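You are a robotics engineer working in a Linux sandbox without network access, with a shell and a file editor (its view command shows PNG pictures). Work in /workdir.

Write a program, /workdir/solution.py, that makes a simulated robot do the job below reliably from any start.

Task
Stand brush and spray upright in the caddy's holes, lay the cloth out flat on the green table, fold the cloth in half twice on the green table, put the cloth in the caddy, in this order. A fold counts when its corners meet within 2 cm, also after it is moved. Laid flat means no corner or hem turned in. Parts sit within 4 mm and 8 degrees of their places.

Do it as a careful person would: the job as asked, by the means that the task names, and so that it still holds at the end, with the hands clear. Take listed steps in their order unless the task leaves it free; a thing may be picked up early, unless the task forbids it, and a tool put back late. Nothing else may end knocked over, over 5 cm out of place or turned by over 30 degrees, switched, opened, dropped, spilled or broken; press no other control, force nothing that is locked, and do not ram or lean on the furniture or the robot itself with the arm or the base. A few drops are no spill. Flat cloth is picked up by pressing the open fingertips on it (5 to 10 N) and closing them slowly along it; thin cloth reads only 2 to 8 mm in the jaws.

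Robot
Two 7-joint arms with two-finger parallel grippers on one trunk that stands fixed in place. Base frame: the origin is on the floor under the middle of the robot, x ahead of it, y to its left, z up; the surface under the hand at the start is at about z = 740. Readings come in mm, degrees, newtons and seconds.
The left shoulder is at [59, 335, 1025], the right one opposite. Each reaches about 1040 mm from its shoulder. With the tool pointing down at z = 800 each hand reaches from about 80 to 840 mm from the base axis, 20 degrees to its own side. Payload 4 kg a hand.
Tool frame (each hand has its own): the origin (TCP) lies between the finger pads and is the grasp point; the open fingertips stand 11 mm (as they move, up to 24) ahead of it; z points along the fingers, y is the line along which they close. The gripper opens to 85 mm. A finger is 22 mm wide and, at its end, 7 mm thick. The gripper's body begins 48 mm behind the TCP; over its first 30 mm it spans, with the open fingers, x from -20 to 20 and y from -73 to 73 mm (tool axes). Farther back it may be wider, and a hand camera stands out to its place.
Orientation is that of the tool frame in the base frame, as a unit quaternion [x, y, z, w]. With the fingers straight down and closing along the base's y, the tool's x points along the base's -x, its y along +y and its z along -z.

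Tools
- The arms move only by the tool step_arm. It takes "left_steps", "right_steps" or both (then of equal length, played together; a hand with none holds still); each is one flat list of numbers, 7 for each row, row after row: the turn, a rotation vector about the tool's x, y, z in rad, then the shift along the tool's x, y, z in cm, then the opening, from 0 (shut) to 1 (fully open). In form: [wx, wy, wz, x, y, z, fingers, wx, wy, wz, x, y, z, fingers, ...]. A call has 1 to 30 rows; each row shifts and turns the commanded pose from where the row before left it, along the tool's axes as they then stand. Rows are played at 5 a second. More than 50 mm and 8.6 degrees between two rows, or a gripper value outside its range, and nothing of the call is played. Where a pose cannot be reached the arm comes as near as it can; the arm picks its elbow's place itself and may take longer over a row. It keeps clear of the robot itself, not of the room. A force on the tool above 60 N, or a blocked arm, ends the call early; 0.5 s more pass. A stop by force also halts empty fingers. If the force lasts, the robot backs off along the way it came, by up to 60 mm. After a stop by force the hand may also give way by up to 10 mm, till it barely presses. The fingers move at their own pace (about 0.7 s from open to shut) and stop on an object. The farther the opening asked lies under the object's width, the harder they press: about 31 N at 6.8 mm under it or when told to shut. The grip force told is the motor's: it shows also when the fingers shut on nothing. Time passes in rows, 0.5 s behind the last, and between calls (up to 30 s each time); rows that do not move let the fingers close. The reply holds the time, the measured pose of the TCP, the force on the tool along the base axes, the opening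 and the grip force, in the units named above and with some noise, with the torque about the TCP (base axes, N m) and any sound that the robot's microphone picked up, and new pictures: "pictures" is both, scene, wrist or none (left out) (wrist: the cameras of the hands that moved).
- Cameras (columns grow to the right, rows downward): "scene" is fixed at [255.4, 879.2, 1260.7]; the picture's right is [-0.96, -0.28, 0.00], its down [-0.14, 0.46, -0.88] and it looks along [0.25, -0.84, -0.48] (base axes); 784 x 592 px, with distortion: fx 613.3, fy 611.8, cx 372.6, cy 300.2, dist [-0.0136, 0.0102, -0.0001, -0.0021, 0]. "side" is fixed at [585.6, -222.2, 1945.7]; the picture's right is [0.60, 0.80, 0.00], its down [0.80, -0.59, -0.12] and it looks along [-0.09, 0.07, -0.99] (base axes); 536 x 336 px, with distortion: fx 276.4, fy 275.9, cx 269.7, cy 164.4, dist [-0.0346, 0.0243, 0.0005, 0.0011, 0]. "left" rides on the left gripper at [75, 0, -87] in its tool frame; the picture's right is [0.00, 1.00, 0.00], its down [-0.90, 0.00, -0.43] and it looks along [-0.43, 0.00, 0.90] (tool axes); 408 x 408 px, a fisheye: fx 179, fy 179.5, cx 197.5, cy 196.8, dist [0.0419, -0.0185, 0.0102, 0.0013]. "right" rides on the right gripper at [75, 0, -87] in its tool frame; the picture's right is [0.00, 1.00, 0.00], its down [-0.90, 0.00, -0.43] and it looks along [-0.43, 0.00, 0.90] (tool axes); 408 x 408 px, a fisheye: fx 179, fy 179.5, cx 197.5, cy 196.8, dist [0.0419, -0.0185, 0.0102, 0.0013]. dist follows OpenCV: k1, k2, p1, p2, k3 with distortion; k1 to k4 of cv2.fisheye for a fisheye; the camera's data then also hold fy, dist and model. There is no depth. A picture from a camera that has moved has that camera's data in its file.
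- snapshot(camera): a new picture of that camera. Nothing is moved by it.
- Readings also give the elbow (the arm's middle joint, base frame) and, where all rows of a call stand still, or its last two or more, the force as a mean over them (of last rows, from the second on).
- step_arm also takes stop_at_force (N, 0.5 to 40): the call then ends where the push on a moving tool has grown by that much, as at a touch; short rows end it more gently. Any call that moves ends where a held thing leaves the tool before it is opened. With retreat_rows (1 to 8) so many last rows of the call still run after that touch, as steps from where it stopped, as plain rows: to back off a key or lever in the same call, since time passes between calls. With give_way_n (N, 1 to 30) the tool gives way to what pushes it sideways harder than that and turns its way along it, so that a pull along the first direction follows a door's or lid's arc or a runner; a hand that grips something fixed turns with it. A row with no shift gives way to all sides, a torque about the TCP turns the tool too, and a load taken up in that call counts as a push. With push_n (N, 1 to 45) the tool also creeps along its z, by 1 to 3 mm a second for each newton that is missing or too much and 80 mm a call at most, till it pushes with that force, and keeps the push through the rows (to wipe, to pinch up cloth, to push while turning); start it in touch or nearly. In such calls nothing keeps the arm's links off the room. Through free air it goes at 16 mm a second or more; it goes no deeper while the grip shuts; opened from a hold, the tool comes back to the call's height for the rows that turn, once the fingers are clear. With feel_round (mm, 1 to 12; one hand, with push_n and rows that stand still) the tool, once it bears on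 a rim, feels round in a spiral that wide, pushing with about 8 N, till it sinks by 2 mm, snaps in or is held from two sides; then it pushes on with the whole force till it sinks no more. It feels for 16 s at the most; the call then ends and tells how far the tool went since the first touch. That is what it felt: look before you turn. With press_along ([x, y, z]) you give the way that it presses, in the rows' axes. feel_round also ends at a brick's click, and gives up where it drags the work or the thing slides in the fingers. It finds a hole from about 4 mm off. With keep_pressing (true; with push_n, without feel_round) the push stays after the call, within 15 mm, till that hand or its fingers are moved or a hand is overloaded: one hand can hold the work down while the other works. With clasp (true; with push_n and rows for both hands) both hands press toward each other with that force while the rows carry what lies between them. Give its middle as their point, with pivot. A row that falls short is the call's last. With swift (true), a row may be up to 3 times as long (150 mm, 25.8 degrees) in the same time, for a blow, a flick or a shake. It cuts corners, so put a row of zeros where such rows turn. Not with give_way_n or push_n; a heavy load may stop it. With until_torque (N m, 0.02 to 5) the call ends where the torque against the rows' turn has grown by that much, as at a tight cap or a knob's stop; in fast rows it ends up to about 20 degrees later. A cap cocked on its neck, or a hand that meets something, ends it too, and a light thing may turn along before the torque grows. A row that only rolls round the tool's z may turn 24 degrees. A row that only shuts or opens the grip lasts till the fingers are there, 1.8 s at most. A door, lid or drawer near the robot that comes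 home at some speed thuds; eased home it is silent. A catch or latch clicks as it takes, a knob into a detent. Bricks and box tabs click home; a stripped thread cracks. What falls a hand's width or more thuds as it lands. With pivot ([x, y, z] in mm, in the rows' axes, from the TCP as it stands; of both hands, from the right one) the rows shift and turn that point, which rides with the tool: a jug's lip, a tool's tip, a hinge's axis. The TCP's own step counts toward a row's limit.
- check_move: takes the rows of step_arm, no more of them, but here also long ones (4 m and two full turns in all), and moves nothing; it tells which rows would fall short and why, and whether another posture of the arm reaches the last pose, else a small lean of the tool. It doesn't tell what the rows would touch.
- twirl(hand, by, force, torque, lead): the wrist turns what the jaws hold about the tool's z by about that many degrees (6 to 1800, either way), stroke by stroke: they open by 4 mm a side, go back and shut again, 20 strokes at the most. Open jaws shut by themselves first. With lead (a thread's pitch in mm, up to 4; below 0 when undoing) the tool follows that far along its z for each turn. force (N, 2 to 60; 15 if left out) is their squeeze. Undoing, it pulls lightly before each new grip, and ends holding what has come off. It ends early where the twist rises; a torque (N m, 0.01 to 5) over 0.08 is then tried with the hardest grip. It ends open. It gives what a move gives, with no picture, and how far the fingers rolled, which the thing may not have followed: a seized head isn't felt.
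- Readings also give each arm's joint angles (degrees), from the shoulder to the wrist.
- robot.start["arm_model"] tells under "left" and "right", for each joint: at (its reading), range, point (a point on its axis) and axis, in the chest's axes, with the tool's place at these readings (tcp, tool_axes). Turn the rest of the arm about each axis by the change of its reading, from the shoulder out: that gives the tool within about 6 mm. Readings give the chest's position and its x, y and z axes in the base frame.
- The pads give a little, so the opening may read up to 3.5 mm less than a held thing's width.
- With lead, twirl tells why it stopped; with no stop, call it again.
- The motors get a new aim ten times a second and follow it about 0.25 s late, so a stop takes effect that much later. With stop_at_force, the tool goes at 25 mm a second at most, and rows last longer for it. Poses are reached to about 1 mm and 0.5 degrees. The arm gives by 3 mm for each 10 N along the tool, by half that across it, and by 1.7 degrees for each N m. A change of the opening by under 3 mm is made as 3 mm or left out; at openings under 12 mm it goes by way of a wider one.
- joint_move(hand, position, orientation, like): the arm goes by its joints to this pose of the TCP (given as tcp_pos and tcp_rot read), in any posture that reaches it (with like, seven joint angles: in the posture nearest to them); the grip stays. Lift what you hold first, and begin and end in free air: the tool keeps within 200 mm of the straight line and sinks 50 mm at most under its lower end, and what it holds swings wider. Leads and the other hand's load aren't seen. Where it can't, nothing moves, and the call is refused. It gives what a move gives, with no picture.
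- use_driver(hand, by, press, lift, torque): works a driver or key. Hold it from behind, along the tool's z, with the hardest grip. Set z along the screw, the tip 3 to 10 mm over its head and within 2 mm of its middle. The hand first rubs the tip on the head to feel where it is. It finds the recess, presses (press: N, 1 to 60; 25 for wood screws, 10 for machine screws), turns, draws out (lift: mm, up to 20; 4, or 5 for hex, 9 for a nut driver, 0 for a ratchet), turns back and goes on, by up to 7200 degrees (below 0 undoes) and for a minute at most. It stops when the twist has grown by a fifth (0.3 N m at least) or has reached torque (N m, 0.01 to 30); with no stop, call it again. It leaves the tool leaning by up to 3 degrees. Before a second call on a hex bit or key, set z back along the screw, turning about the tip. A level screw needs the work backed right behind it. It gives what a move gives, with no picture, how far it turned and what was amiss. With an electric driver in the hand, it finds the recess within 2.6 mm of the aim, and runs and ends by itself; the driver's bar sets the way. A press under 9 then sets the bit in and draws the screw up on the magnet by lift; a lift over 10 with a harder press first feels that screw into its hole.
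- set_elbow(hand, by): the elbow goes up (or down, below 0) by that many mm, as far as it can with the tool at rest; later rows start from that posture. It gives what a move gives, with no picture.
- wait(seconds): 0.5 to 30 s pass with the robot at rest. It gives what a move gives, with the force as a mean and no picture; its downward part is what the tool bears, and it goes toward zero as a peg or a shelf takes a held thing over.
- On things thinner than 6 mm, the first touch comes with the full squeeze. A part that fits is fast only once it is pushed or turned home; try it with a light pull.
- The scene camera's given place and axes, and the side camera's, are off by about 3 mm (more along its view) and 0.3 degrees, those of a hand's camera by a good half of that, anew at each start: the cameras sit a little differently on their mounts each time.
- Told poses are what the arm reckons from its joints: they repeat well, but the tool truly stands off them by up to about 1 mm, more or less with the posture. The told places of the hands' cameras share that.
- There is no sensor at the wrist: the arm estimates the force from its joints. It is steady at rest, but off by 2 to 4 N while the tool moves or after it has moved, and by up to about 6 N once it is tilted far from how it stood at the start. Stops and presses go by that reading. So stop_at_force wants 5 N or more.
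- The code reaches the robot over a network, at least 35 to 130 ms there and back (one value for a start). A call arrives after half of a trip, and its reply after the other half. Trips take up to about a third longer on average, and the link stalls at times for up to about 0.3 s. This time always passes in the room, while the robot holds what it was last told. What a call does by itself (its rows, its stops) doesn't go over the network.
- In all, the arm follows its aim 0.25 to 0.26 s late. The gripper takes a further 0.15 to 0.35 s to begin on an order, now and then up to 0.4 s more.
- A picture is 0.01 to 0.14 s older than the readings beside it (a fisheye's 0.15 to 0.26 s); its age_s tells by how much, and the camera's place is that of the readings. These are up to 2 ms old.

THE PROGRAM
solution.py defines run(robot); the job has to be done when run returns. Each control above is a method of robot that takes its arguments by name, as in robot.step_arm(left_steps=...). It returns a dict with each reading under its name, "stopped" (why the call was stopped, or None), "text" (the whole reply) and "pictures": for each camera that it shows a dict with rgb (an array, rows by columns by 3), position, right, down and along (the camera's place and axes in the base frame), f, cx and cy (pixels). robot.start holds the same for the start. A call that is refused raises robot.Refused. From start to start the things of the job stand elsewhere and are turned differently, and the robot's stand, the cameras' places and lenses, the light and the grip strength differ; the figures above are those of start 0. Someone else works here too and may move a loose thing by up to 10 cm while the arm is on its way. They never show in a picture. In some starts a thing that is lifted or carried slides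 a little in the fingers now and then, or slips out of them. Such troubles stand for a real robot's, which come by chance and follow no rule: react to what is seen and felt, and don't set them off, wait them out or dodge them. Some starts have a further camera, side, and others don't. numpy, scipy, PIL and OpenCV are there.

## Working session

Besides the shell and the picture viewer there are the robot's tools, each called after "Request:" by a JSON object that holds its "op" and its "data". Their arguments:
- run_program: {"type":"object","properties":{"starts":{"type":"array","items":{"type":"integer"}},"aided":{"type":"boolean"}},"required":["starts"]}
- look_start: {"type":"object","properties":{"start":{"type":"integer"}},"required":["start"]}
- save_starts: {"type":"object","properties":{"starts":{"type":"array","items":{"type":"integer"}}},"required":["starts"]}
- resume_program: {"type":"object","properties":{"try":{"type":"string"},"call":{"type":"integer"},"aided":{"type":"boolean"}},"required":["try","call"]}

Start 0 reads:
time: 0.0
left_tcp_pos: [508.8, 190.5, 1023.5]
left_tcp_rot: [0.0, 1.0, 0.0, 0.0]
left_force: [0.0, 0.0, 0.0]
left_torque: [0.0, 0.0, 0.0]
left_width: 85.2
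left_grasp_force: 0.0
left_joint angles: [-10.9, 30.0, -46.3, 80.2, 21.6, 78.8, 144.3]
left_elbow: [261.0, 376.1, 1390.9]
right_tcp_pos: [309.4, -572.5, 1085.3]
right_tcp_rot: [0.001, 1.0, 0.0, 0.0]
right_force: [0.0, 0.0, 0.0]
right_torque: [0.0, 0.0, 0.0]
right_width: 85.2
right_grasp_force: 0.1
right_joint angles: [-41.3, 5.0, 3.5, 94.0, -0.3, 81.0, -135.3]
right_elbow: [84.0, -357.9, 1443.8]
chest position: [0.0, -0.1, 1024.7]
chest axes: [[1.0, 0.0, 0.0], [0.0, 1.0, 0.0], [0.0, 0.0, 1.0]]
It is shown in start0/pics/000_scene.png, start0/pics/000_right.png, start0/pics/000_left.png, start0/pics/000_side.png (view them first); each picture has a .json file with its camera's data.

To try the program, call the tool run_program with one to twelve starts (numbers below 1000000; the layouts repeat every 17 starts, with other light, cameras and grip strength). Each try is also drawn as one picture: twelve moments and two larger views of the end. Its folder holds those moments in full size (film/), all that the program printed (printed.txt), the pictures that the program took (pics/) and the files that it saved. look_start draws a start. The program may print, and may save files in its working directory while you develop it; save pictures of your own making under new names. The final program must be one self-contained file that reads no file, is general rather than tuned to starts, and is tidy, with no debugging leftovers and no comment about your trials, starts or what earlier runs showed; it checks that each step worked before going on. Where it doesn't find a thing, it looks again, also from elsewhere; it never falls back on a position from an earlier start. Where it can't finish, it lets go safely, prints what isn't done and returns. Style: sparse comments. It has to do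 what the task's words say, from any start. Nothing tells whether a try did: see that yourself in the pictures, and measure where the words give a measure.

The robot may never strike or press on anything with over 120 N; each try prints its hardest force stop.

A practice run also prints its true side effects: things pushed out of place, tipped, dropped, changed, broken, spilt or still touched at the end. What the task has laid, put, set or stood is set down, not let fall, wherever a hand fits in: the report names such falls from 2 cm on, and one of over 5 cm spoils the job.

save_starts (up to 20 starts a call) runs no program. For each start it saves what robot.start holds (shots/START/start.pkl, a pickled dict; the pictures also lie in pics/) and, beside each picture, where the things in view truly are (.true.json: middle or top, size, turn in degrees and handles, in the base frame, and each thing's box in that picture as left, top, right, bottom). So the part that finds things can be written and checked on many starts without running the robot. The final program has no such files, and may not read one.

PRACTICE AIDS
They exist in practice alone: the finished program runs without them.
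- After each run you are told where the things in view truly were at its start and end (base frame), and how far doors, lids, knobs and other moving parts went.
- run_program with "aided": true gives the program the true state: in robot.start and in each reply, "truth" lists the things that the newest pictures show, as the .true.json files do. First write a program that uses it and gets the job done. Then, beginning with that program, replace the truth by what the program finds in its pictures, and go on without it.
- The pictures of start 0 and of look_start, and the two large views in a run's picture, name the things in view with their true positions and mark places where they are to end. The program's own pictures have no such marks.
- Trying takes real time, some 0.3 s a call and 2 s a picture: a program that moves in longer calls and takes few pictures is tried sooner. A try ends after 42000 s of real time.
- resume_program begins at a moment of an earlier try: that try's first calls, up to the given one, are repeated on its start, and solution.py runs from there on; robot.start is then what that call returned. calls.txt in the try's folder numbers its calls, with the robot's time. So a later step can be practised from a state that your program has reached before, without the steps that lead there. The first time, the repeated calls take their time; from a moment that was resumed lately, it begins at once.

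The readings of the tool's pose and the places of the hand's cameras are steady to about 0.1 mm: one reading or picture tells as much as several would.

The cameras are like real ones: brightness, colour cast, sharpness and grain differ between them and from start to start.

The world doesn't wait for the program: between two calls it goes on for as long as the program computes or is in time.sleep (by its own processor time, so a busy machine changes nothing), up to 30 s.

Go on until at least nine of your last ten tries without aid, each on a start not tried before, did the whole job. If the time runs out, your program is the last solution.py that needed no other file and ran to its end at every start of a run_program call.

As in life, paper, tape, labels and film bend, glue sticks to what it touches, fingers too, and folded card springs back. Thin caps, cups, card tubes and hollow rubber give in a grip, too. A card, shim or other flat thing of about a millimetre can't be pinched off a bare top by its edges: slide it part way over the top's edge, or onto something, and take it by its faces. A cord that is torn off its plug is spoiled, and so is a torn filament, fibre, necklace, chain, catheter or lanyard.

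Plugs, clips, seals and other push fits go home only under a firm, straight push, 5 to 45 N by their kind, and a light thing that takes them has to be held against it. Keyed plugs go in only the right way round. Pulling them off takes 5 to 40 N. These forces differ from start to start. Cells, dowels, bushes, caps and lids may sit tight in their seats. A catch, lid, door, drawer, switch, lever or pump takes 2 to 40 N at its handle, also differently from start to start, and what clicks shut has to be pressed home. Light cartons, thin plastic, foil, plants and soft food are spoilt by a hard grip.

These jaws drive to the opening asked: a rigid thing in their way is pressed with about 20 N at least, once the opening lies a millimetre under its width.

```bash
cd /workdir; ls -laR . | head -50; cat start0/pics/*.json; nproc; free -g; python3 --version; python3 -c "import numpy, scipy, cv2, PIL; print(numpy.__version__, scipy.__version__, cv2.__version__, PIL.__version__)"; pip list 2>/dev/null
```

```text
.:
total 16
drwxr-xr-x  4 agent agent 4096 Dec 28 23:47 .
drwxr-xr-x 22 root  root  4096 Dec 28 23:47 ..
drwxr-xr-x  2 agent agent 4096 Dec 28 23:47 pics
drwxr-xr-x  3 agent agent 4096 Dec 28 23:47 start0

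./pics:
total 8
drwxr-xr-x 2 agent agent 4096 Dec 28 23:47 .
drwxr-xr-x 4 agent agent 4096 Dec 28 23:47 ..

./start0:
total 12
drwxr-xr-x 3 agent agent 4096 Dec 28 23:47 .
drwxr-xr-x 4 agent agent 4096 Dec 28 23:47 ..
drwxr-xr-x 2 agent agent 4096 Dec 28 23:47 pics

./start0/pics:
total 1408
drwxr-xr-x 2 agent agent   4096 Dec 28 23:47 .
drwxr-xr-x 3 agent agent   4096 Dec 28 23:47 ..
-rw-r--r-- 1 agent agent    267 Jan  1  1970 000_left.json
-rw-r--r-- 1 agent agent 201083 Jan  1  1970 000_left.png
-rw-r--r-- 1 agent agent    272 Jan  1  1970 000_right.json
-rw-r--r-- 1 agent agent 266826 Jan  1  1970 000_right.png
-rw-r--r-- 1 agent agent    275 Jan  1  1970 000_scene.json
-rw-r--r-- 1 agent agent 657122 Jan  1  1970 000_scene.png
-rw-r--r-- 1 agent agent    274 Jan  1  1970 000_side.json
-rw-r--r-- 1 agent agent 279661 Jan  1  1970 000_side.png
{"position": [434.0, 190.3, 1111.1], "right": [-0.001, 1.0, -0.0005], "down": [0.9031, 0.0012, 0.4296], "along": [0.4296, -0.0, -0.9031], "f": 179.0, "cx": 197.5, "cy": 196.8, "fy": 179.5, "dist": [0.0419, -0.0185, 0.0102, 0.0013], "model": "fisheye", "age_s": 0.209}{"position": [234.4, -573.1, 1173.1], "right": [0.0005, 1.0, -0.0008], "down": [0.9031, -0.0001, 0.4294], "along": [0.4294, -0.0009, -0.9031], "f": 179.0, "cx": 197.5, "cy": 196.8, "fy": 179.5, "dist": [0.0419, -0.0185, 0.0102, 0.0013], "model": "fisheye", "age_s": 0.196}{"position": [255.4, 879.2, 1260.7], "right": [-0.959, -0.2834, 0.0], "down": [-0.1356, 0.4589, -0.8781], "along": [0.2489, -0.842, -0.4786], "f": 613.3, "cx": 372.6, "cy": 300.2, "fy": 611.8, "dist": [-0.0136, 0.0102, -0.0001, -0.0021, 0], "model": "radial", "age_s": 0.052}{"position": [585.6, -222.2, 1945.7], "right": [0.5976, 0.8018, 0.0], "down": [0.7962, -0.5935, -0.1176], "along": [-0.0943, 0.0703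, -0.9931], "f": 276.4, "cx": 269.7, "cy": 164.4, "fy": 275.9, "dist": [-0.0346, 0.0243, 0.0005, 0.0011, 0], "model": "radial", "age_s": 0.086}2
               total        used        free      shared  buff/cache   available
Mem:               3           0           3           0           0           3
Swap:              0           0           0
Python 3.13.15
2.3.5 1.16.1 4.12.0 12.3.0
```

View /workdir/start0/pics/000_scene.png

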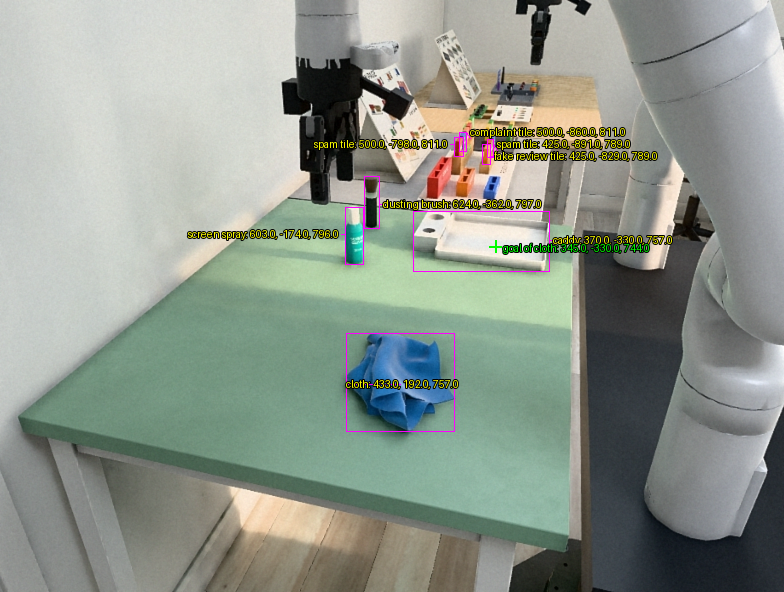

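View /workdir/start0/pics/000_right.png

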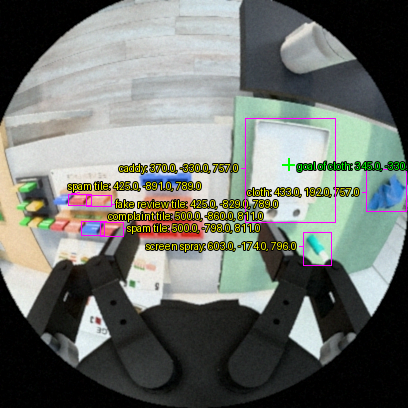

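View /workdir/start0/pics/000_left.png

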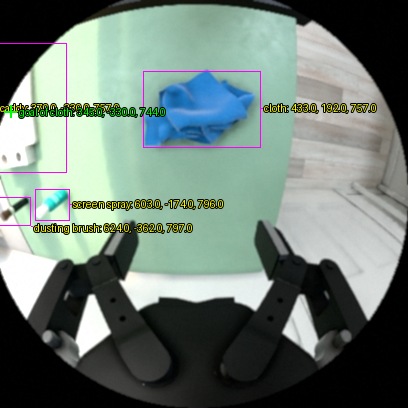

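View /workdir/start0/pics/000_side.png

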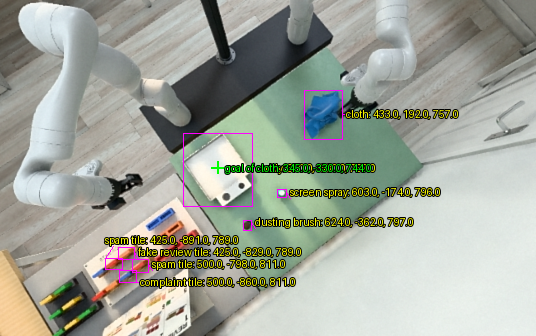

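Request:
{"op": "save_starts", "data": {"starts": [0,1,2,3,4,5,6,7,8,9,10,11,12,13,14,15,16]}}

```text
shots/0: start.pkl, pics/000_scene.true.json, pics/000_right.true.json, pics/000_left.true.json, pics/000_side.true.json
shots/1: start.pkl, pics/000_scene.true.json, pics/000_right.true.json, pics/000_left.true.json, pics/000_side.true.json
shots/2: start.pkl, pics/000_scene.true.json, pics/000_right.true.json, pics/000_left.true.json, pics/000_side.true.json
shots/3: start.pkl, pics/000_scene.true.json, pics/000_right.true.json, pics/000_left.true.json, pics/000_side.true.json
shots/4: start.pkl, pics/000_scene.true.json, pics/000_right.true.json, pics/000_left.true.json, pics/000_side.true.json
shots/5: start.pkl, pics/000_scene.true.json, pics/000_right.true.json, pics/000_left.true.json, pics/000_side.true.json
shots/6: start.pkl, pics/000_scene.true.json, pics/000_right.true.json, pics/000_left.true.json, pics/000_side.true.json
shots/7: start.pkl, pics/000_scene.true.json, pics/000_right.true.json, pics/000_left.true.json, pics/000_side.true.json
shots/8: start.pkl, pics/000_scene.true.json, pics/000_right.true.json, pics/000_left.true.json, pics/000_side.true.json
shots/9: start.pkl, pics/000_scene.true.json, pics/000_right.true.json, pics/000_left.true.json, pics/000_side.true.json
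shots/10: start.pkl, pics/000_scene.true.json, pics/000_right.true.json, pics/000_left.true.json, pics/000_side.true.json
shots/11: start.pkl, pics/000_scene.true.json, pics/000_right.true.json, pics/000_left.true.json, pics/000_side.true.json
shots/12: start.pkl, pics/000_scene.true.json, pics/000_right.true.json, pics/000_left.true.json, pics/000_side.true.json
shots/13: start.pkl, pics/000_scene.true.json, pics/000_right.true.json, pics/000_left.true.json, pics/000_side.true.json
shots/14: start.pkl, pics/000_scene.true.json, pics/000_right.true.json, pics/000_left.true.json, pics/000_side.true.json
shots/15: start.pkl, pics/000_scene.true.json, pics/000_right.true.json, pics/000_left.true.json, pics/000_side.true.json
shots/16: start.pkl, pics/000_scene.true.json, pics/000_right.true.json, pics/000_left.true.json, pics/000_side.true.json
```

```bash
cd /workdir; ls shots/0 shots/0/pics; cat shots/0/pics/000_scene.true.json; echo; python3 -c "
import pickle
d=pickle.load(open('shots/0/start.pkl','rb'))
for k,v in d.items():
    if k=='pictures':
        for c,p in v.items(): print(c,{a:(b if a!='rgb' else b.shape) for a,b in p.items()})
    else: print(k,repr(v))
"
```

```text
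shots/0:
pics
start.pkl

shots/0/pics:
000_left.json
000_left.png
000_left.true.json
000_right.json
000_right.png
000_right.true.json
000_scene.json
000_scene.png
000_scene.true.json
000_side.json
000_side.png
000_side.true.json
{"time_s": 0.0, "things": [{"name": "dusting brush", "centre": [624.0, -362.0, 797.0], "size": [32.0, 32.0, 115.0], "yaw": -32.0, "tilt": 0, "foot_top_z": [740.0, 855.0], "box": [364, 176, 379, 228]}, {"name": "screen spray", "centre": [603.0, -174.0, 796.0], "size": [34.0, 34.0, 112.0], "yaw": -44.0, "tilt": 0, "foot_top_z": [740.0, 852.0], "box": [345, 207, 363, 264]}, {"name": "cloth", "centre": [433.0, 192.0, 757.0], "corners": [[383.0, 301.0, 750.0], [383.0, 120.0, 763.0], [493.0, 80.0, 741.0], [436.0, 285.0, 768.0]], "top_z": 796.0, "own_corners": [[493.0, 80.0, 741.0], [447.0, 157.0, 741.0], [358.0, 249.0, 741.0], [337.0, 211.0, 741.0]], "lies_open": 0.23, "box": [346, 333, 454, 431]}, {"name": "green table", "top": [535.0, -40.0, 740.0], "size": [880.0, 690.0], "yaw": -90.0}, {"name": "caddy", "top": [345.0, -330.0, 744.0], "size": [206.0, 206.0], "yaw": -90.0}, {"name": "spam tile", "centre": [500.0, -798.0, 811.0], "size": [50.0, 12.0, 58.0], "yaw": -90.0, "tilt": 0, "foot_top_z": [782.0, 840.0], "box": [454, 137, 463, 156]}, {"name": "fake review tile", "centre": [425.0, -829.0, 789.0], "size": [50.0, 12.0, 58.0], "yaw": -90.0, "tilt": 0, "foot_top_z": [760.0, 818.0], "box": [482, 144, 490, 164]}, {"name": "caddy", "centre": [370.0, -330.0, 757.0], "size": [215.0, 265.0, 34.0], "yaw": -90.0, "tilt": 0, "foot_top_z": [740.0, 774.0], "box": [413, 211, 549, 271]}, {"name": "complaint tile", "centre": [500.0, -860.0, 811.0], "size": [50.0, 12.0, 58.0], "yaw": -90.0, "tilt": 0, "foot_top_z": [782.0, 840.0], "box": [459, 132, 466, 151]}, {"name":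 "spam tile", "centre": [425.0, -891.0, 789.0], "size": [50.0, 12.0, 58.0], "yaw": -90.0, "tilt": 0, "foot_top_z": [760.0, 818.0], "box": [487, 139, 493, 157]}]}
stopped None
text 'time: 0.0\nleft_tcp_pos: [508.8, 190.5, 1023.5]\nleft_tcp_rot: [0.0, 1.0, 0.0, 0.0]\nleft_force: [0.0, 0.0, 0.0]\nleft_torque: [0.0, 0.0, 0.0]\nleft_width: 85.2\nleft_grasp_force: 0.0\nleft_joint angles: [-10.9, 30.0, -46.3, 80.2, 21.6, 78.8, 144.3]\nleft_elbow: [261.0, 376.1, 1390.9]\nright_tcp_pos: [309.4, -572.5, 1085.3]\nright_tcp_rot: [0.001, 1.0, 0.0, 0.0]\nright_force: [0.0, 0.0, 0.0]\nright_torque: [0.0, 0.0, 0.0]\nright_width: 85.2\nright_grasp_force: 0.1\nright_joint angles: [-41.3, 5.0, 3.5, 94.0, -0.3, 81.0, -135.3]\nright_elbow: [84.0, -357.9, 1443.8]\nchest position: [0.0, -0.1, 1024.7]\nchest axes: [[1.0, 0.0, 0.0], [0.0, 1.0, 0.0], [0.0, 0.0, 1.0]]'
time 0.0
left_tcp_pos [508.8, 190.5, 1023.5]
left_tcp_rot [0.0, 1.0, 0.0, 0.0]
left_force [0.0, 0.0, 0.0]
left_torque [0.0, 0.0, 0.0]
left_width 85.2
left_grasp_force 0.0
left_joint angles [-10.9, 30.0, -46.3, 80.2, 21.6, 78.8, 144.3]
left_elbow [261.0, 376.1, 1390.9]
right_tcp_pos [309.4, -572.5, 1085.3]
right_tcp_rot [0.001, 1.0, 0.0, 0.0]
right_force [0.0, 0.0, 0.0]
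right_torque [0.0, 0.0, 0.0]
right_width 85.2
right_grasp_force 0.1
right_joint angles [-41.3, 5.0, 3.5, 94.0, -0.3, 81.0, -135.3]
right_elbow [84.0, -357.9, 1443.8]
chest position [0.0, -0.1, 1024.7]
chest axes [[1.0, 0.0, 0.0], [0.0, 1.0, 0.0], [0.0, 0.0, 1.0]]
scene {'position': array([ 255.4,  879.2, 1260.7]), 'right': array([-0.959 , -0.2834,  0.    ]), 'down': array([-0.1356,  0.4589, -0.8781]), 'along': array([ 0.2489, -0.842 , -0.4786]), 'f': 613.3, 'cx': 372.6, 'cy': 300.2, 'fy': 611.8, 'dist': array([-0.0136,  0.0102, -0.0001, -0.0021,  0.    ]), 'model': 'radial', 'age_s': 0.052, 'rgb': (592, 784, 3)}
right {'position': array([ 234.4, -573.1, 1173.1]), 'right': array([ 5.e-04,  1.e+00, -8.e-04]), 'down': array([ 9.031e-01, -1.000e-04,  4.294e-01]), 'along': array([ 4.294e-01, -9.000e-04, -9.031e-01]), 'f': 179.0, 'cx': 197.5, 'cy': 196.8, 'fy': 179.5, 'dist': array([ 0.0419, -0.0185,  0.0102,  0.0013]), 'model': 'fisheye', 'age_s': 0.196, 'rgb': (408, 408, 3)}
left {'position': array([ 434. ,  190.3, 1111.1]), 'right': array([-1.e-03,  1.e+00, -5.e-04]), 'down': array([0.9031, 0.0012, 0.4296]), 'along': array([ 0.4296, -0.    , -0.9031]), 'f': 179.0, 'cx': 197.5, 'cy': 196.8, 'fy': 179.5, 'dist': array([ 0.0419, -0.0185,  0.0102,  0.0013]), 'model': 'fisheye', 'age_s': 0.209, 'rgb': (408, 408, 3)}
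side {'position': array([ 585.6, -222.2, 1945.7]), 'right': array([0.5976, 0.8018, 0.    ]), 'down': array([ 0.7962, -0.5935, -0.1176]), 'along': array([-0.0943,  0.0703, -0.9931]), 'f': 276.4, 'cx': 269.7, 'cy': 164.4, 'fy': 275.9, 'dist': array([-0.0346,  0.0243,  0.0005,  0.0011,  0.    ]), 'model': 'radial', 'age_s': 0.086, 'rgb': (336, 536, 3)}
arm_model {'left': {'at': [-10.87, 30.0, -46.29, 80.2, 21.62, 78.83, 144.3], 'range': [[-175.0, 175.0], [-126.0, 126.0], [-175.0, 175.0], [2.0, 145.0], [-175.0, 175.0], [-117.0, 117.0], [-175.0, 175.0]], 'point': [[60.0, 330.0, -128.4], [59.0, 335.3, 0.0], [161.1, 361.4, 182.2], [261.3, 376.1, 366.7], [424.4, 251.8, 328.7], [508.7, 191.0, 308.3], [508.7, 190.8, 140.8]], 'axis': [[0.0, 0.0, -1.0], [-0.1885, 0.9821, 0.0], [0.4911, 0.0943, 0.866], [0.4845, 0.7966, -0.3615], [0.797, -0.5723, -0.1931], [0.5833, 0.8122, 0.0], [0.0005, -0.0003, -1.0]], 'slides': [False, False, False, False, False, False, False], 'tcp': [508.7, 190.7, -1.2], 'tool_axes': [[-1.0, -0.0002, -0.0005], [-0.0002, 1.0, -0.0003], [0.0005, -0.0003, -1.0]]}, 'right': {'at': [-41.25, 4.97, 3.53, 94.01, -0.3, 80.99, -135.25], 'range': [[-175.0, 175.0], [-126.0, 126.0], [-175.0, 175.0], [2.0, 145.0], [-175.0, 175.0], [-117.0, 117.0], [-175.0, 175.0]], 'point': [[60.0, -330.0, -128.4], [56.5, -334.0, 0.0], [66.0, -350.8, 209.6], [84.1, -358.3, 419.1], [234.7, -498.9, 386.6], [309.0, -572.6, 370.1], [309.2, -572.5, 202.7]], 'axis': [[0.0, 0.0, 1.0], [0.6594, 0.7518, 0.0], [-0.0651, 0.0571, -0.9962], [0.7042, 0.71, -0.0053], [-0.7007, 0.6962, 0.1558], [0.7048, 0.7094, -0.0002], [-0.0004, 0.0007, 1.0]], 'slides': [False, False, False, False, False, False, False], 'tcp': [309.3, -572.6, 60.6], 'tool_axes': [[-1.0, 0.0011, -0.0004], [0.0011, 1.0, -0.0007], [0.0004, -0.0007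, -1.0]]}}
```

```bash
cd /workdir; cat > show_truth.py <<'E'
import json,glob,pickle,sys
for s in range(17):
    d=pickle.load(open(f'shots/{s}/start.pkl','rb'))
    T={}
    for f in glob.glob(f'shots/{s}/pics/*.true.json'):
        for t in json.load(open(f))['things']:
            T[(t['name'],'top' in t)]=t
    print('==',s,list(d['pictures']), d['left_tcp_pos'],d['right_tcp_pos'],d['chest position'], d['pictures']['scene']['position'], d['pictures']['scene']['rgb'].shape, d['pictures']['left']['rgb'].shape)
    for k,t in T.items():
        if 'tile' in k[0]: continue
        t=dict(t); t.pop('box',None); t.pop('corners',None)
        print('   ',t)
E
python3 show_truth.py
python3 -c "
from PIL import Image
for k,ss in enumerate([range(0,6),range(6,12),range(12,17)]):
    W=Image.new('RGB',(784*3,592*2))
    for i,s in enumerate(ss):
        W.paste(Image.open(f'shots/{s}/pics/000_scene.png'),(784*(i%3),592*(i//3)))
    W.save(f'/tmp/m{k}.png')
"
```

```text
== 0 ['scene', 'right', 'left', 'side'] [508.8, 190.5, 1023.5] [309.4, -572.5, 1085.3] [0.0, -0.1, 1024.7] [ 255.4  879.2 1260.7] (592, 784, 3) (408, 408, 3)
    {'name': 'dusting brush', 'centre': [624.0, -362.0, 797.0], 'size': [32.0, 32.0, 115.0], 'yaw': -32.0, 'tilt': 0, 'foot_top_z': [740.0, 855.0]}
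    {'name': 'screen spray', 'centre': [603.0, -174.0, 796.0], 'size': [34.0, 34.0, 112.0], 'yaw': -44.0, 'tilt': 0, 'foot_top_z': [740.0, 852.0]}
    {'name': 'cloth', 'centre': [433.0, 192.0, 757.0], 'top_z': 796.0, 'own_corners': [[493.0, 80.0, 741.0], [447.0, 157.0, 741.0], [358.0, 249.0, 741.0], [337.0, 211.0, 741.0]], 'lies_open': 0.23}
    {'name': 'green table', 'top': [535.0, -40.0, 740.0], 'size': [880.0, 690.0], 'yaw': -90.0}
    {'name': 'caddy', 'top': [345.0, -330.0, 744.0], 'size': [206.0, 206.0], 'yaw': -90.0}
    {'name': 'caddy', 'centre': [370.0, -330.0, 757.0], 'size': [215.0, 265.0, 34.0], 'yaw': -90.0, 'tilt': 0, 'foot_top_z': [740.0, 774.0]}
== 1 ['scene', 'right', 'left', 'side'] [478.8, 257.6, 1023.6] [330.6, -548.5, 1075.1] [-0.1, 0.0, 1024.9] [ 149.8  905.7 1164.3] (592, 784, 3) (408, 408, 3)
    {'name': 'dusting brush', 'centre': [650.0, -321.0, 797.0], 'size': [32.0, 32.0, 115.0], 'yaw': 13.0, 'tilt': 0, 'foot_top_z': [740.0, 855.0]}
    {'name': 'screen spray', 'centre': [537.0, -112.0, 796.0], 'size': [34.0, 34.0, 112.0], 'yaw': 64.0, 'tilt': 0, 'foot_top_z': [740.0, 852.0]}
    {'name': 'cloth', 'centre': [494.0, 245.0, 760.0], 'top_z': 793.0, 'own_corners': [[580.0, 186.0, 743.0], [504.0, 200.0, 741.0], [405.0, 323.0, 741.0], [544.0, 232.0, 783.0]], 'lies_open': 0.16}
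    {'name': 'green table', 'top': [585.0, 10.0, 740.0], 'size': [880.0, 690.0], 'yaw': -90.0}
    {'name': 'caddy', 'top': [395.0, -280.0, 744.0], 'size': [206.0, 206.0], 'yaw': -90.0}
    {'name': 'caddy', 'centre': [420.0, -280.0, 757.0], 'size': [215.0, 265.0, 34.0], 'yaw': -90.0, 'tilt': 0, 'foot_top_z': [740.0, 774.0]}
== 2 ['scene', 'right', 'left', 'side'] [492.9, 229.6, 1043.1] [306.6, -575.3, 1076.8] [0.0, 0.1, 1024.9] [ 182.2  896.7 1123.5] (592, 784, 3) (408, 408, 3)
    {'name': 'dusting brush', 'centre': [691.0, -322.0, 797.0], 'size': [32.0, 32.0, 115.0], 'yaw': 106.0, 'tilt': 0, 'foot_top_z': [740.0, 855.0]}
    {'name': 'screen spray', 'centre': [584.0, -273.0, 796.0], 'size': [34.0, 34.0, 112.0], 'yaw': -128.0, 'tilt': 0, 'foot_top_z': [740.0, 852.0]}
    {'name': 'cloth', 'centre': [497.0, 200.0, 756.0], 'top_z': 789.0, 'own_corners': [[593.0, 173.0, 742.0], [503.0, 159.0, 741.0], [396.0, 245.0, 741.0], [568.0, 209.0, 741.0]], 'lies_open': 0.18}
    {'name': 'green table', 'top': [535.0, -40.0, 740.0], 'size': [880.0, 690.0], 'yaw': -90.0}
    {'name': 'caddy', 'top': [345.0, -330.0, 744.0], 'size': [206.0, 206.0], 'yaw': -90.0}
    {'name': 'caddy', 'centre': [370.0, -330.0, 757.0], 'size': [215.0, 265.0, 34.0], 'yaw': -90.0, 'tilt': 0, 'foot_top_z': [740.0, 774.0]}
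== 3 ['scene', 'right', 'left', 'side'] [438.7, 137.7, 1087.8] [307.4, -572.2, 1084.1] [0.2, 0.0, 1024.6] [  747.9 -1074.7  1124.2] (592, 784, 3) (408, 408, 3)
    {'name': 'dusting brush', 'centre': [554.0, -159.0, 797.0], 'size': [32.0, 32.0, 115.0], 'yaw': 125.0, 'tilt': 0, 'foot_top_z': [740.0, 855.0]}
    {'name': 'screen spray', 'centre': [685.0, -392.0, 796.0], 'size': [34.0, 34.0, 112.0], 'yaw': 85.0, 'tilt': 0, 'foot_top_z': [740.0, 852.0]}
    {'name': 'cloth', 'centre': [442.0, 191.0, 757.0], 'top_z': 799.0, 'own_corners': [[510.0, 79.0, 742.0], [457.0, 149.0, 741.0], [359.0, 208.0, 741.0], [352.0, 239.0, 741.0]], 'lies_open': 0.23}
    {'name': 'green table', 'top': [585.0, -40.0, 740.0], 'size': [880.0, 690.0], 'yaw': -90.0}
    {'name': 'caddy', 'top': [395.0, -330.0, 744.0], 'size': [206.0, 206.0], 'yaw': -90.0}
    {'name': 'caddy', 'centre': [420.0, -330.0, 757.0], 'size': [215.0, 265.0, 34.0], 'yaw': -90.0, 'tilt': 0, 'foot_top_z': [740.0, 774.0]}
== 4 ['scene', 'right', 'left', 'side'] [422.6, 180.0, 1072.8] [506.8, -196.3, 1044.0] [0.1, 0.1, 1024.8] [  225.3 -1041.1  1098.5] (592, 784, 3) (408, 408, 3)
    {'name': 'dusting brush', 'centre': [684.0, -301.0, 797.0], 'size': [32.0, 32.0, 115.0], 'yaw': -130.0, 'tilt': 0, 'foot_top_z': [740.0, 855.0]}
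    {'name': 'screen spray', 'centre': [658.0, -238.0, 796.0], 'size': [34.0, 34.0, 112.0], 'yaw': 8.0, 'tilt': 0, 'foot_top_z': [740.0, 852.0]}
    {'name': 'cloth', 'centre': [482.0, 248.0, 760.0], 'top_z': 815.0, 'own_corners': [[551.0, 153.0, 741.0], [495.0, 221.0, 741.0], [380.0, 277.0, 741.0], [525.0, 204.0, 772.0]], 'lies_open': 0.19}
    {'name': 'green table', 'top': [585.0, -40.0, 740.0], 'size': [880.0, 690.0], 'yaw': -90.0}
    {'name': 'caddy', 'top': [395.0, -330.0, 744.0], 'size': [206.0, 206.0], 'yaw': -90.0}
    {'name': 'caddy', 'centre': [420.0, -330.0, 757.0], 'size': [215.0, 265.0, 34.0], 'yaw': -90.0, 'tilt': 0, 'foot_top_z': [740.0, 774.0]}
== 5 ['scene', 'right', 'left', 'side'] [528.0, 128.0, 1013.4] [465.5, -281.0, 1083.7] [-0.1, 0.1, 1025.0] [   86.  -1102.9  1138.1] (592, 784, 3) (408, 408, 3)
    {'name': 'dusting brush', 'centre': [592.0, -371.0, 797.0], 'size': [32.0, 32.0, 115.0], 'yaw': -52.0, 'tilt': 0, 'foot_top_z': [740.0, 855.0]}
    {'name': 'screen spray', 'centre': [670.0, -396.0, 796.0], 'size': [34.0, 34.0, 112.0], 'yaw': -154.0, 'tilt': 0, 'foot_top_z': [740.0, 852.0]}
    {'name': 'cloth', 'centre': [345.0, 129.0, 759.0], 'top_z': 807.0, 'own_corners': [[454.0, 98.0, 741.0], [362.0, 95.0, 741.0], [263.0, 104.0, 741.0], [406.0, 128.0, 770.0]], 'lies_open': 0.21}
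    {'name': 'green table', 'top': [535.0, -140.0, 740.0], 'size': [880.0, 690.0], 'yaw': -90.0}
    {'name': 'caddy', 'top': [345.0, -430.0, 744.0], 'size': [206.0, 206.0], 'yaw': -90.0}
    {'name': 'caddy', 'centre': [370.0, -430.0, 757.0], 'size': [215.0, 265.0, 34.0], 'yaw': -90.0, 'tilt': 0, 'foot_top_z': [740.0, 774.0]}
== 6 ['scene', 'right', 'left', 'side'] [444.0, 118.6, 1063.3] [475.9, -262.7, 1023.8] [-0.1, 0.2, 1024.5] [ 284.1  994.5 1107.9] (592, 784, 3) (408, 408, 3)
    {'name': 'dusting brush', 'centre': [609.0, -377.0, 797.0], 'size': [32.0, 32.0, 115.0], 'yaw': 64.0, 'tilt': 0, 'foot_top_z': [740.0, 855.0]}
    {'name': 'screen spray', 'centre': [476.0, -473.0, 796.0], 'size': [34.0, 34.0, 112.0], 'yaw': -97.0, 'tilt': 0, 'foot_top_z': [740.0, 852.0]}
    {'name': 'cloth', 'centre': [410.0, 244.0, 764.0], 'top_z': 832.0, 'own_corners': [[509.0, 207.0, 741.0], [426.0, 222.0, 741.0], [315.0, 273.0, 744.0], [485.0, 215.0, 763.0]], 'lies_open': 0.16}
    {'name': 'green table', 'top': [535.0, -40.0, 740.0], 'size': [880.0, 690.0], 'yaw': -90.0}
    {'name': 'caddy', 'top': [345.0, -330.0, 744.0], 'size': [206.0, 206.0], 'yaw': -90.0}
    {'name': 'caddy', 'centre': [370.0, -330.0, 757.0], 'size': [215.0, 265.0, 34.0], 'yaw': -90.0, 'tilt': 0, 'foot_top_z': [740.0, 774.0]}
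== 7 ['scene', 'right', 'left', 'side'] [439.6, 135.7, 1042.7] [300.1, -581.8, 1066.7] [0.0, 0.1, 1024.7] [ 512.2  893.5 1294.2] (592, 784, 3) (408, 408, 3)
    {'name': 'dusting brush', 'centre': [721.0, -318.0, 797.0], 'size': [32.0, 32.0, 115.0], 'yaw': 94.0, 'tilt': 0, 'foot_top_z': [740.0, 855.0]}
    {'name': 'screen spray', 'centre': [683.0, -422.0, 796.0], 'size': [34.0, 34.0, 112.0], 'yaw': 70.0, 'tilt': 0, 'foot_top_z': [740.0, 852.0]}
    {'name': 'cloth', 'centre': [488.0, 274.0, 758.0], 'top_z': 791.0, 'own_corners': [[577.0, 211.0, 741.0], [493.0, 225.0, 741.0], [390.0, 319.0, 741.0], [562.0, 260.0, 741.0]], 'lies_open': 0.18}
    {'name': 'green table', 'top': [585.0, -40.0, 740.0], 'size': [880.0, 690.0], 'yaw': -90.0}
    {'name': 'caddy', 'top': [395.0, -330.0, 744.0], 'size': [206.0, 206.0], 'yaw': -90.0}
    {'name': 'caddy', 'centre': [420.0, -330.0, 757.0], 'size': [215.0, 265.0, 34.0], 'yaw': -90.0, 'tilt': 0, 'foot_top_z': [740.0, 774.0]}
== 8 ['scene', 'right', 'left', 'side'] [425.3, 176.8, 1062.2] [308.8, -573.5, 1076.4] [-0.0, 0.1, 1024.8] [ 379.2  896.  1273.6] (592, 784, 3) (408, 408, 3)
    {'name': 'dusting brush', 'centre': [641.0, -310.0, 797.0], 'size': [32.0, 32.0, 115.0], 'yaw': 104.0, 'tilt': 0, 'foot_top_z': [740.0, 855.0]}
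    {'name': 'screen spray', 'centre': [573.0, -242.0, 796.0], 'size': [34.0, 34.0, 112.0], 'yaw': 64.0, 'tilt': 0, 'foot_top_z': [740.0, 852.0]}
    {'name': 'cloth', 'centre': [437.0, 295.0, 757.0], 'top_z': 790.0, 'own_corners': [[518.0, 209.0, 742.0], [454.0, 243.0, 741.0], [328.0, 385.0, 741.0], [485.0, 253.0, 759.0]], 'lies_open': 0.22}
    {'name': 'green table', 'top': [535.0, -40.0, 740.0], 'size': [880.0, 690.0], 'yaw': -90.0}
    {'name': 'caddy', 'top': [345.0, -330.0, 744.0], 'size': [206.0, 206.0], 'yaw': -90.0}
    {'name': 'caddy', 'centre': [370.0, -330.0, 757.0], 'size': [215.0, 265.0, 34.0], 'yaw': -90.0, 'tilt': 0, 'foot_top_z': [740.0, 774.0]}
== 9 ['scene', 'right', 'left', 'side'] [498.2, 216.7, 1061.0] [485.0, -244.4, 993.4] [0.0, -0.0, 1024.7] [  -42.2 -1330.1  1150.3] (592, 784, 3) (408, 408, 3)
    {'name': 'dusting brush', 'centre': [641.0, -180.0, 797.0], 'size': [32.0, 32.0, 115.0], 'yaw': 11.0, 'tilt': 0, 'foot_top_z': [740.0, 855.0]}
    {'name': 'screen spray', 'centre': [553.0, -385.0, 796.0], 'size': [34.0, 34.0, 112.0], 'yaw': 91.0, 'tilt': 0, 'foot_top_z': [740.0, 852.0]}
    {'name': 'cloth', 'centre': [441.0, 186.0, 758.0], 'top_z': 802.0, 'own_corners': [[492.0, 69.0, 743.0], [455.0, 155.0, 741.0], [356.0, 226.0, 745.0], [345.0, 202.0, 741.0]], 'lies_open': 0.22}
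    {'name': 'green table', 'top': [535.0, -40.0, 740.0], 'size': [880.0, 690.0], 'yaw': -90.0}
    {'name': 'caddy', 'top': [345.0, -330.0, 744.0], 'size': [206.0, 206.0], 'yaw': -90.0}
    {'name': 'caddy', 'centre': [370.0, -330.0, 757.0], 'size': [215.0, 265.0, 34.0], 'yaw': -90.0, 'tilt': 0, 'foot_top_z': [740.0, 774.0]}
== 10 ['scene', 'right', 'left', 'side'] [508.0, 192.7, 1048.5] [396.8, -661.9, 1007.0] [0.1, 0.1, 1024.7] [ -76.6 -977.4 1241.4] (592, 784, 3) (408, 408, 3)
    {'name': 'dusting brush', 'centre': [632.0, -329.0, 797.0], 'size': [32.0, 32.0, 115.0], 'yaw': -90.0, 'tilt': 0, 'foot_top_z': [740.0, 855.0]}
    {'name': 'screen spray', 'centre': [585.0, -255.0, 796.0], 'size': [34.0, 34.0, 112.0], 'yaw': 87.0, 'tilt': 0, 'foot_top_z': [740.0, 852.0]}
    {'name': 'cloth', 'centre': [387.0, 200.0, 759.0], 'top_z': 811.0, 'own_corners': [[480.0, 145.0, 742.0], [399.0, 171.0, 741.0], [281.0, 215.0, 741.0], [454.0, 185.0, 768.0]], 'lies_open': 0.19}
    {'name': 'green table', 'top': [535.0, -40.0, 740.0], 'size': [880.0, 690.0], 'yaw': -90.0}
    {'name': 'caddy', 'top': [345.0, -330.0, 744.0], 'size': [206.0, 206.0], 'yaw': -90.0}
    {'name': 'caddy', 'centre': [370.0, -330.0, 757.0], 'size': [215.0, 265.0, 34.0], 'yaw': -90.0, 'tilt': 0, 'foot_top_z': [740.0, 774.0]}
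    {'name': 'leaflet', 'centre': [714.0, -885.0, 873.0], 'size': [420.0, 193.0, 265.0], 'yaw': -90.0, 'tilt': 0, 'foot_top_z': [740.0, 1005.0]}
== 11 ['scene', 'right', 'left', 'side'] [531.1, 113.7, 1023.0] [502.3, -207.5, 1050.6] [-0.1, 0.0, 1024.7] [ 382.   925.6 1230.3] (592, 784, 3) (408, 408, 3)
    {'name': 'dusting brush', 'centre': [722.0, -474.0, 797.0], 'size': [32.0, 32.0, 115.0], 'yaw': -79.0, 'tilt': 0, 'foot_top_z': [740.0, 855.0]}
    {'name': 'screen spray', 'centre': [576.0, -160.0, 796.0], 'size': [34.0, 34.0, 112.0], 'yaw': 149.0, 'tilt': 0, 'foot_top_z': [740.0, 852.0]}
    {'name': 'cloth', 'centre': [518.0, 238.0, 762.0], 'top_z': 811.0, 'own_corners': [[616.0, 194.0, 743.0], [528.0, 211.0, 741.0], [440.0, 223.0, 745.0], [588.0, 197.0, 758.0]], 'lies_open': 0.19}
    {'name': 'green table', 'top': [635.0, -90.0, 740.0], 'size': [880.0, 690.0], 'yaw': -90.0}
    {'name': 'caddy', 'top': [445.0, -380.0, 744.0], 'size': [206.0, 206.0], 'yaw': -90.0}
    {'name': 'caddy', 'centre': [470.0, -380.0, 757.0], 'size': [215.0, 265.0, 34.0], 'yaw': -90.0, 'tilt': 0, 'foot_top_z': [740.0, 774.0]}
== 12 ['scene', 'right', 'left', 'side'] [501.9, 207.7, 1047.9] [416.6, -195.7, 1074.2] [0.0, 0.1, 1024.9] [ 742.5 -987.4 1332.7] (592, 784, 3) (408, 408, 3)
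    {'name': 'dusting brush', 'centre': [755.0, -209.0, 797.0], 'size': [32.0, 32.0, 115.0], 'yaw': 45.0, 'tilt': 0, 'foot_top_z': [740.0, 855.0]}
    {'name': 'screen spray', 'centre': [604.0, -255.0, 796.0], 'size': [34.0, 34.0, 112.0], 'yaw': 133.0, 'tilt': 0, 'foot_top_z': [740.0, 852.0]}
    {'name': 'cloth', 'centre': [339.0, 197.0, 759.0], 'top_z': 800.0, 'own_corners': [[433.0, 142.0, 741.0], [360.0, 154.0, 741.0], [239.0, 211.0, 745.0], [413.0, 182.0, 767.0]], 'lies_open': 0.2}
    {'name': 'green table', 'top': [535.0, -40.0, 740.0], 'size': [880.0, 690.0], 'yaw': -90.0}
    {'name': 'caddy', 'top': [345.0, -330.0, 744.0], 'size': [206.0, 206.0], 'yaw': -90.0}
    {'name': 'caddy', 'centre': [370.0, -330.0, 757.0], 'size': [215.0, 265.0, 34.0], 'yaw': -90.0, 'tilt': 0, 'foot_top_z': [740.0, 774.0]}
== 13 ['scene', 'right', 'left', 'side'] [521.7, 151.7, 1017.0] [368.3, -688.3, 981.5] [0.1, -0.0, 1024.9] [  797.2 -1117.8  1312.4] (592, 784, 3) (408, 408, 3)
    {'name': 'dusting brush', 'centre': [662.0, -247.0, 797.0], 'size': [32.0, 32.0, 115.0], 'yaw': 139.0, 'tilt': 0, 'foot_top_z': [740.0, 855.0]}
    {'name': 'screen spray', 'centre': [769.0, -431.0, 796.0], 'size': [34.0, 34.0, 112.0], 'yaw': -50.0, 'tilt': 0, 'foot_top_z': [740.0, 852.0]}
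    {'name': 'cloth', 'centre': [489.0, 192.0, 760.0], 'top_z': 803.0, 'own_corners': [[577.0, 162.0, 741.0], [493.0, 193.0, 741.0], [431.0, 148.0, 741.0], [575.0, 160.0, 743.0]], 'lies_open': 0.18}
    {'name': 'green table', 'top': [585.0, -90.0, 740.0], 'size': [880.0, 690.0], 'yaw': -90.0}
    {'name': 'caddy', 'top': [395.0, -380.0, 744.0], 'size': [206.0, 206.0], 'yaw': -90.0}
    {'name': 'caddy', 'centre': [420.0, -380.0, 757.0], 'size': [215.0, 265.0, 34.0], 'yaw': -90.0, 'tilt': 0, 'foot_top_z': [740.0, 774.0]}
== 14 ['scene', 'right', 'left', 'side'] [523.9, 144.3, 982.8] [274.7, -600.4, 1051.3] [0.0, 0.0, 1024.8] [ 165.5 1196.1 1272.1] (592, 784, 3) (408, 408, 3)
    {'name': 'dusting brush', 'centre': [618.0, -302.0, 797.0], 'size': [32.0, 32.0, 115.0], 'yaw': -117.0, 'tilt': 0, 'foot_top_z': [740.0, 855.0]}
    {'name': 'screen spray', 'centre': [629.0, -483.0, 796.0], 'size': [34.0, 34.0, 112.0], 'yaw': 160.0, 'tilt': 0, 'foot_top_z': [740.0, 852.0]}
    {'name': 'cloth', 'centre': [357.0, 169.0, 758.0], 'top_z': 794.0, 'own_corners': [[446.0, 123.0, 741.0], [355.0, 143.0, 741.0], [292.0, 143.0, 749.0], [425.0, 87.0, 741.0]], 'lies_open': 0.21}
    {'name': 'green table', 'top': [535.0, -90.0, 740.0], 'size': [880.0, 690.0], 'yaw': -90.0}
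    {'name': 'caddy', 'top': [345.0, -380.0, 744.0], 'size': [206.0, 206.0], 'yaw': -90.0}
    {'name': 'caddy', 'centre': [370.0, -380.0, 757.0], 'size': [215.0, 265.0, 34.0], 'yaw': -90.0, 'tilt': 0, 'foot_top_z': [740.0, 774.0]}
== 15 ['scene', 'right', 'left', 'side'] [459.2, 291.1, 1023.8] [497.6, -218.3, 1030.6] [-0.1, 0.0, 1024.7] [ 646.9 -981.7 1271.3] (592, 784, 3) (408, 408, 3)
    {'name': 'dusting brush', 'centre': [623.0, -337.0, 797.0], 'size': [32.0, 32.0, 115.0], 'yaw': 111.0, 'tilt': 0, 'foot_top_z': [740.0, 855.0]}
    {'name': 'screen spray', 'centre': [591.0, -193.0, 796.0], 'size': [34.0, 34.0, 112.0], 'yaw': 148.0, 'tilt': 0, 'foot_top_z': [740.0, 852.0]}
    {'name': 'cloth', 'centre': [383.0, 268.0, 760.0], 'top_z': 802.0, 'own_corners': [[466.0, 196.0, 741.0], [393.0, 218.0, 741.0], [302.0, 306.0, 741.0], [442.0, 239.0, 767.0]], 'lies_open': 0.18}
    {'name': 'green table', 'top': [535.0, 10.0, 740.0], 'size': [880.0, 690.0], 'yaw': -90.0}
    {'name': 'caddy', 'top': [345.0, -280.0, 744.0], 'size': [206.0, 206.0], 'yaw': -90.0}
    {'name': 'caddy', 'centre': [370.0, -280.0, 757.0], 'size': [215.0, 265.0, 34.0], 'yaw': -90.0, 'tilt': 0, 'foot_top_z': [740.0, 774.0]}
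== 16 ['scene', 'right', 'left', 'side'] [517.3, 166.2, 998.3] [527.4, -283.0, 990.3] [0.1, 0.0, 1024.8] [  -12.6 -1292.6  1418.1] (592, 784, 3) (408, 408, 3)
    {'name': 'dusting brush', 'centre': [644.0, -338.0, 797.0], 'size': [32.0, 32.0, 115.0], 'yaw': 18.0, 'tilt': 0, 'foot_top_z': [740.0, 855.0]}
    {'name': 'screen spray', 'centre': [710.0, -269.0, 796.0], 'size': [34.0, 34.0, 112.0], 'yaw': -138.0, 'tilt': 0, 'foot_top_z': [740.0, 852.0]}
    {'name': 'cloth', 'centre': [408.0, 136.0, 763.0], 'top_z': 826.0, 'own_corners': [[513.0, 99.0, 741.0], [435.0, 92.0, 742.0], [324.0, 124.0, 745.0], [481.0, 103.0, 762.0]], 'lies_open': 0.19}
    {'name': 'green table', 'top': [585.0, -90.0, 740.0], 'size': [880.0, 690.0], 'yaw': -90.0}
    {'name': 'caddy', 'top': [395.0, -380.0, 744.0], 'size': [206.0, 206.0], 'yaw': -90.0}
    {'name': 'caddy', 'centre': [420.0, -380.0, 757.0], 'size': [215.0, 265.0, 34.0], 'yaw': -90.0, 'tilt': 0, 'foot_top_z': [740.0, 774.0]}
```

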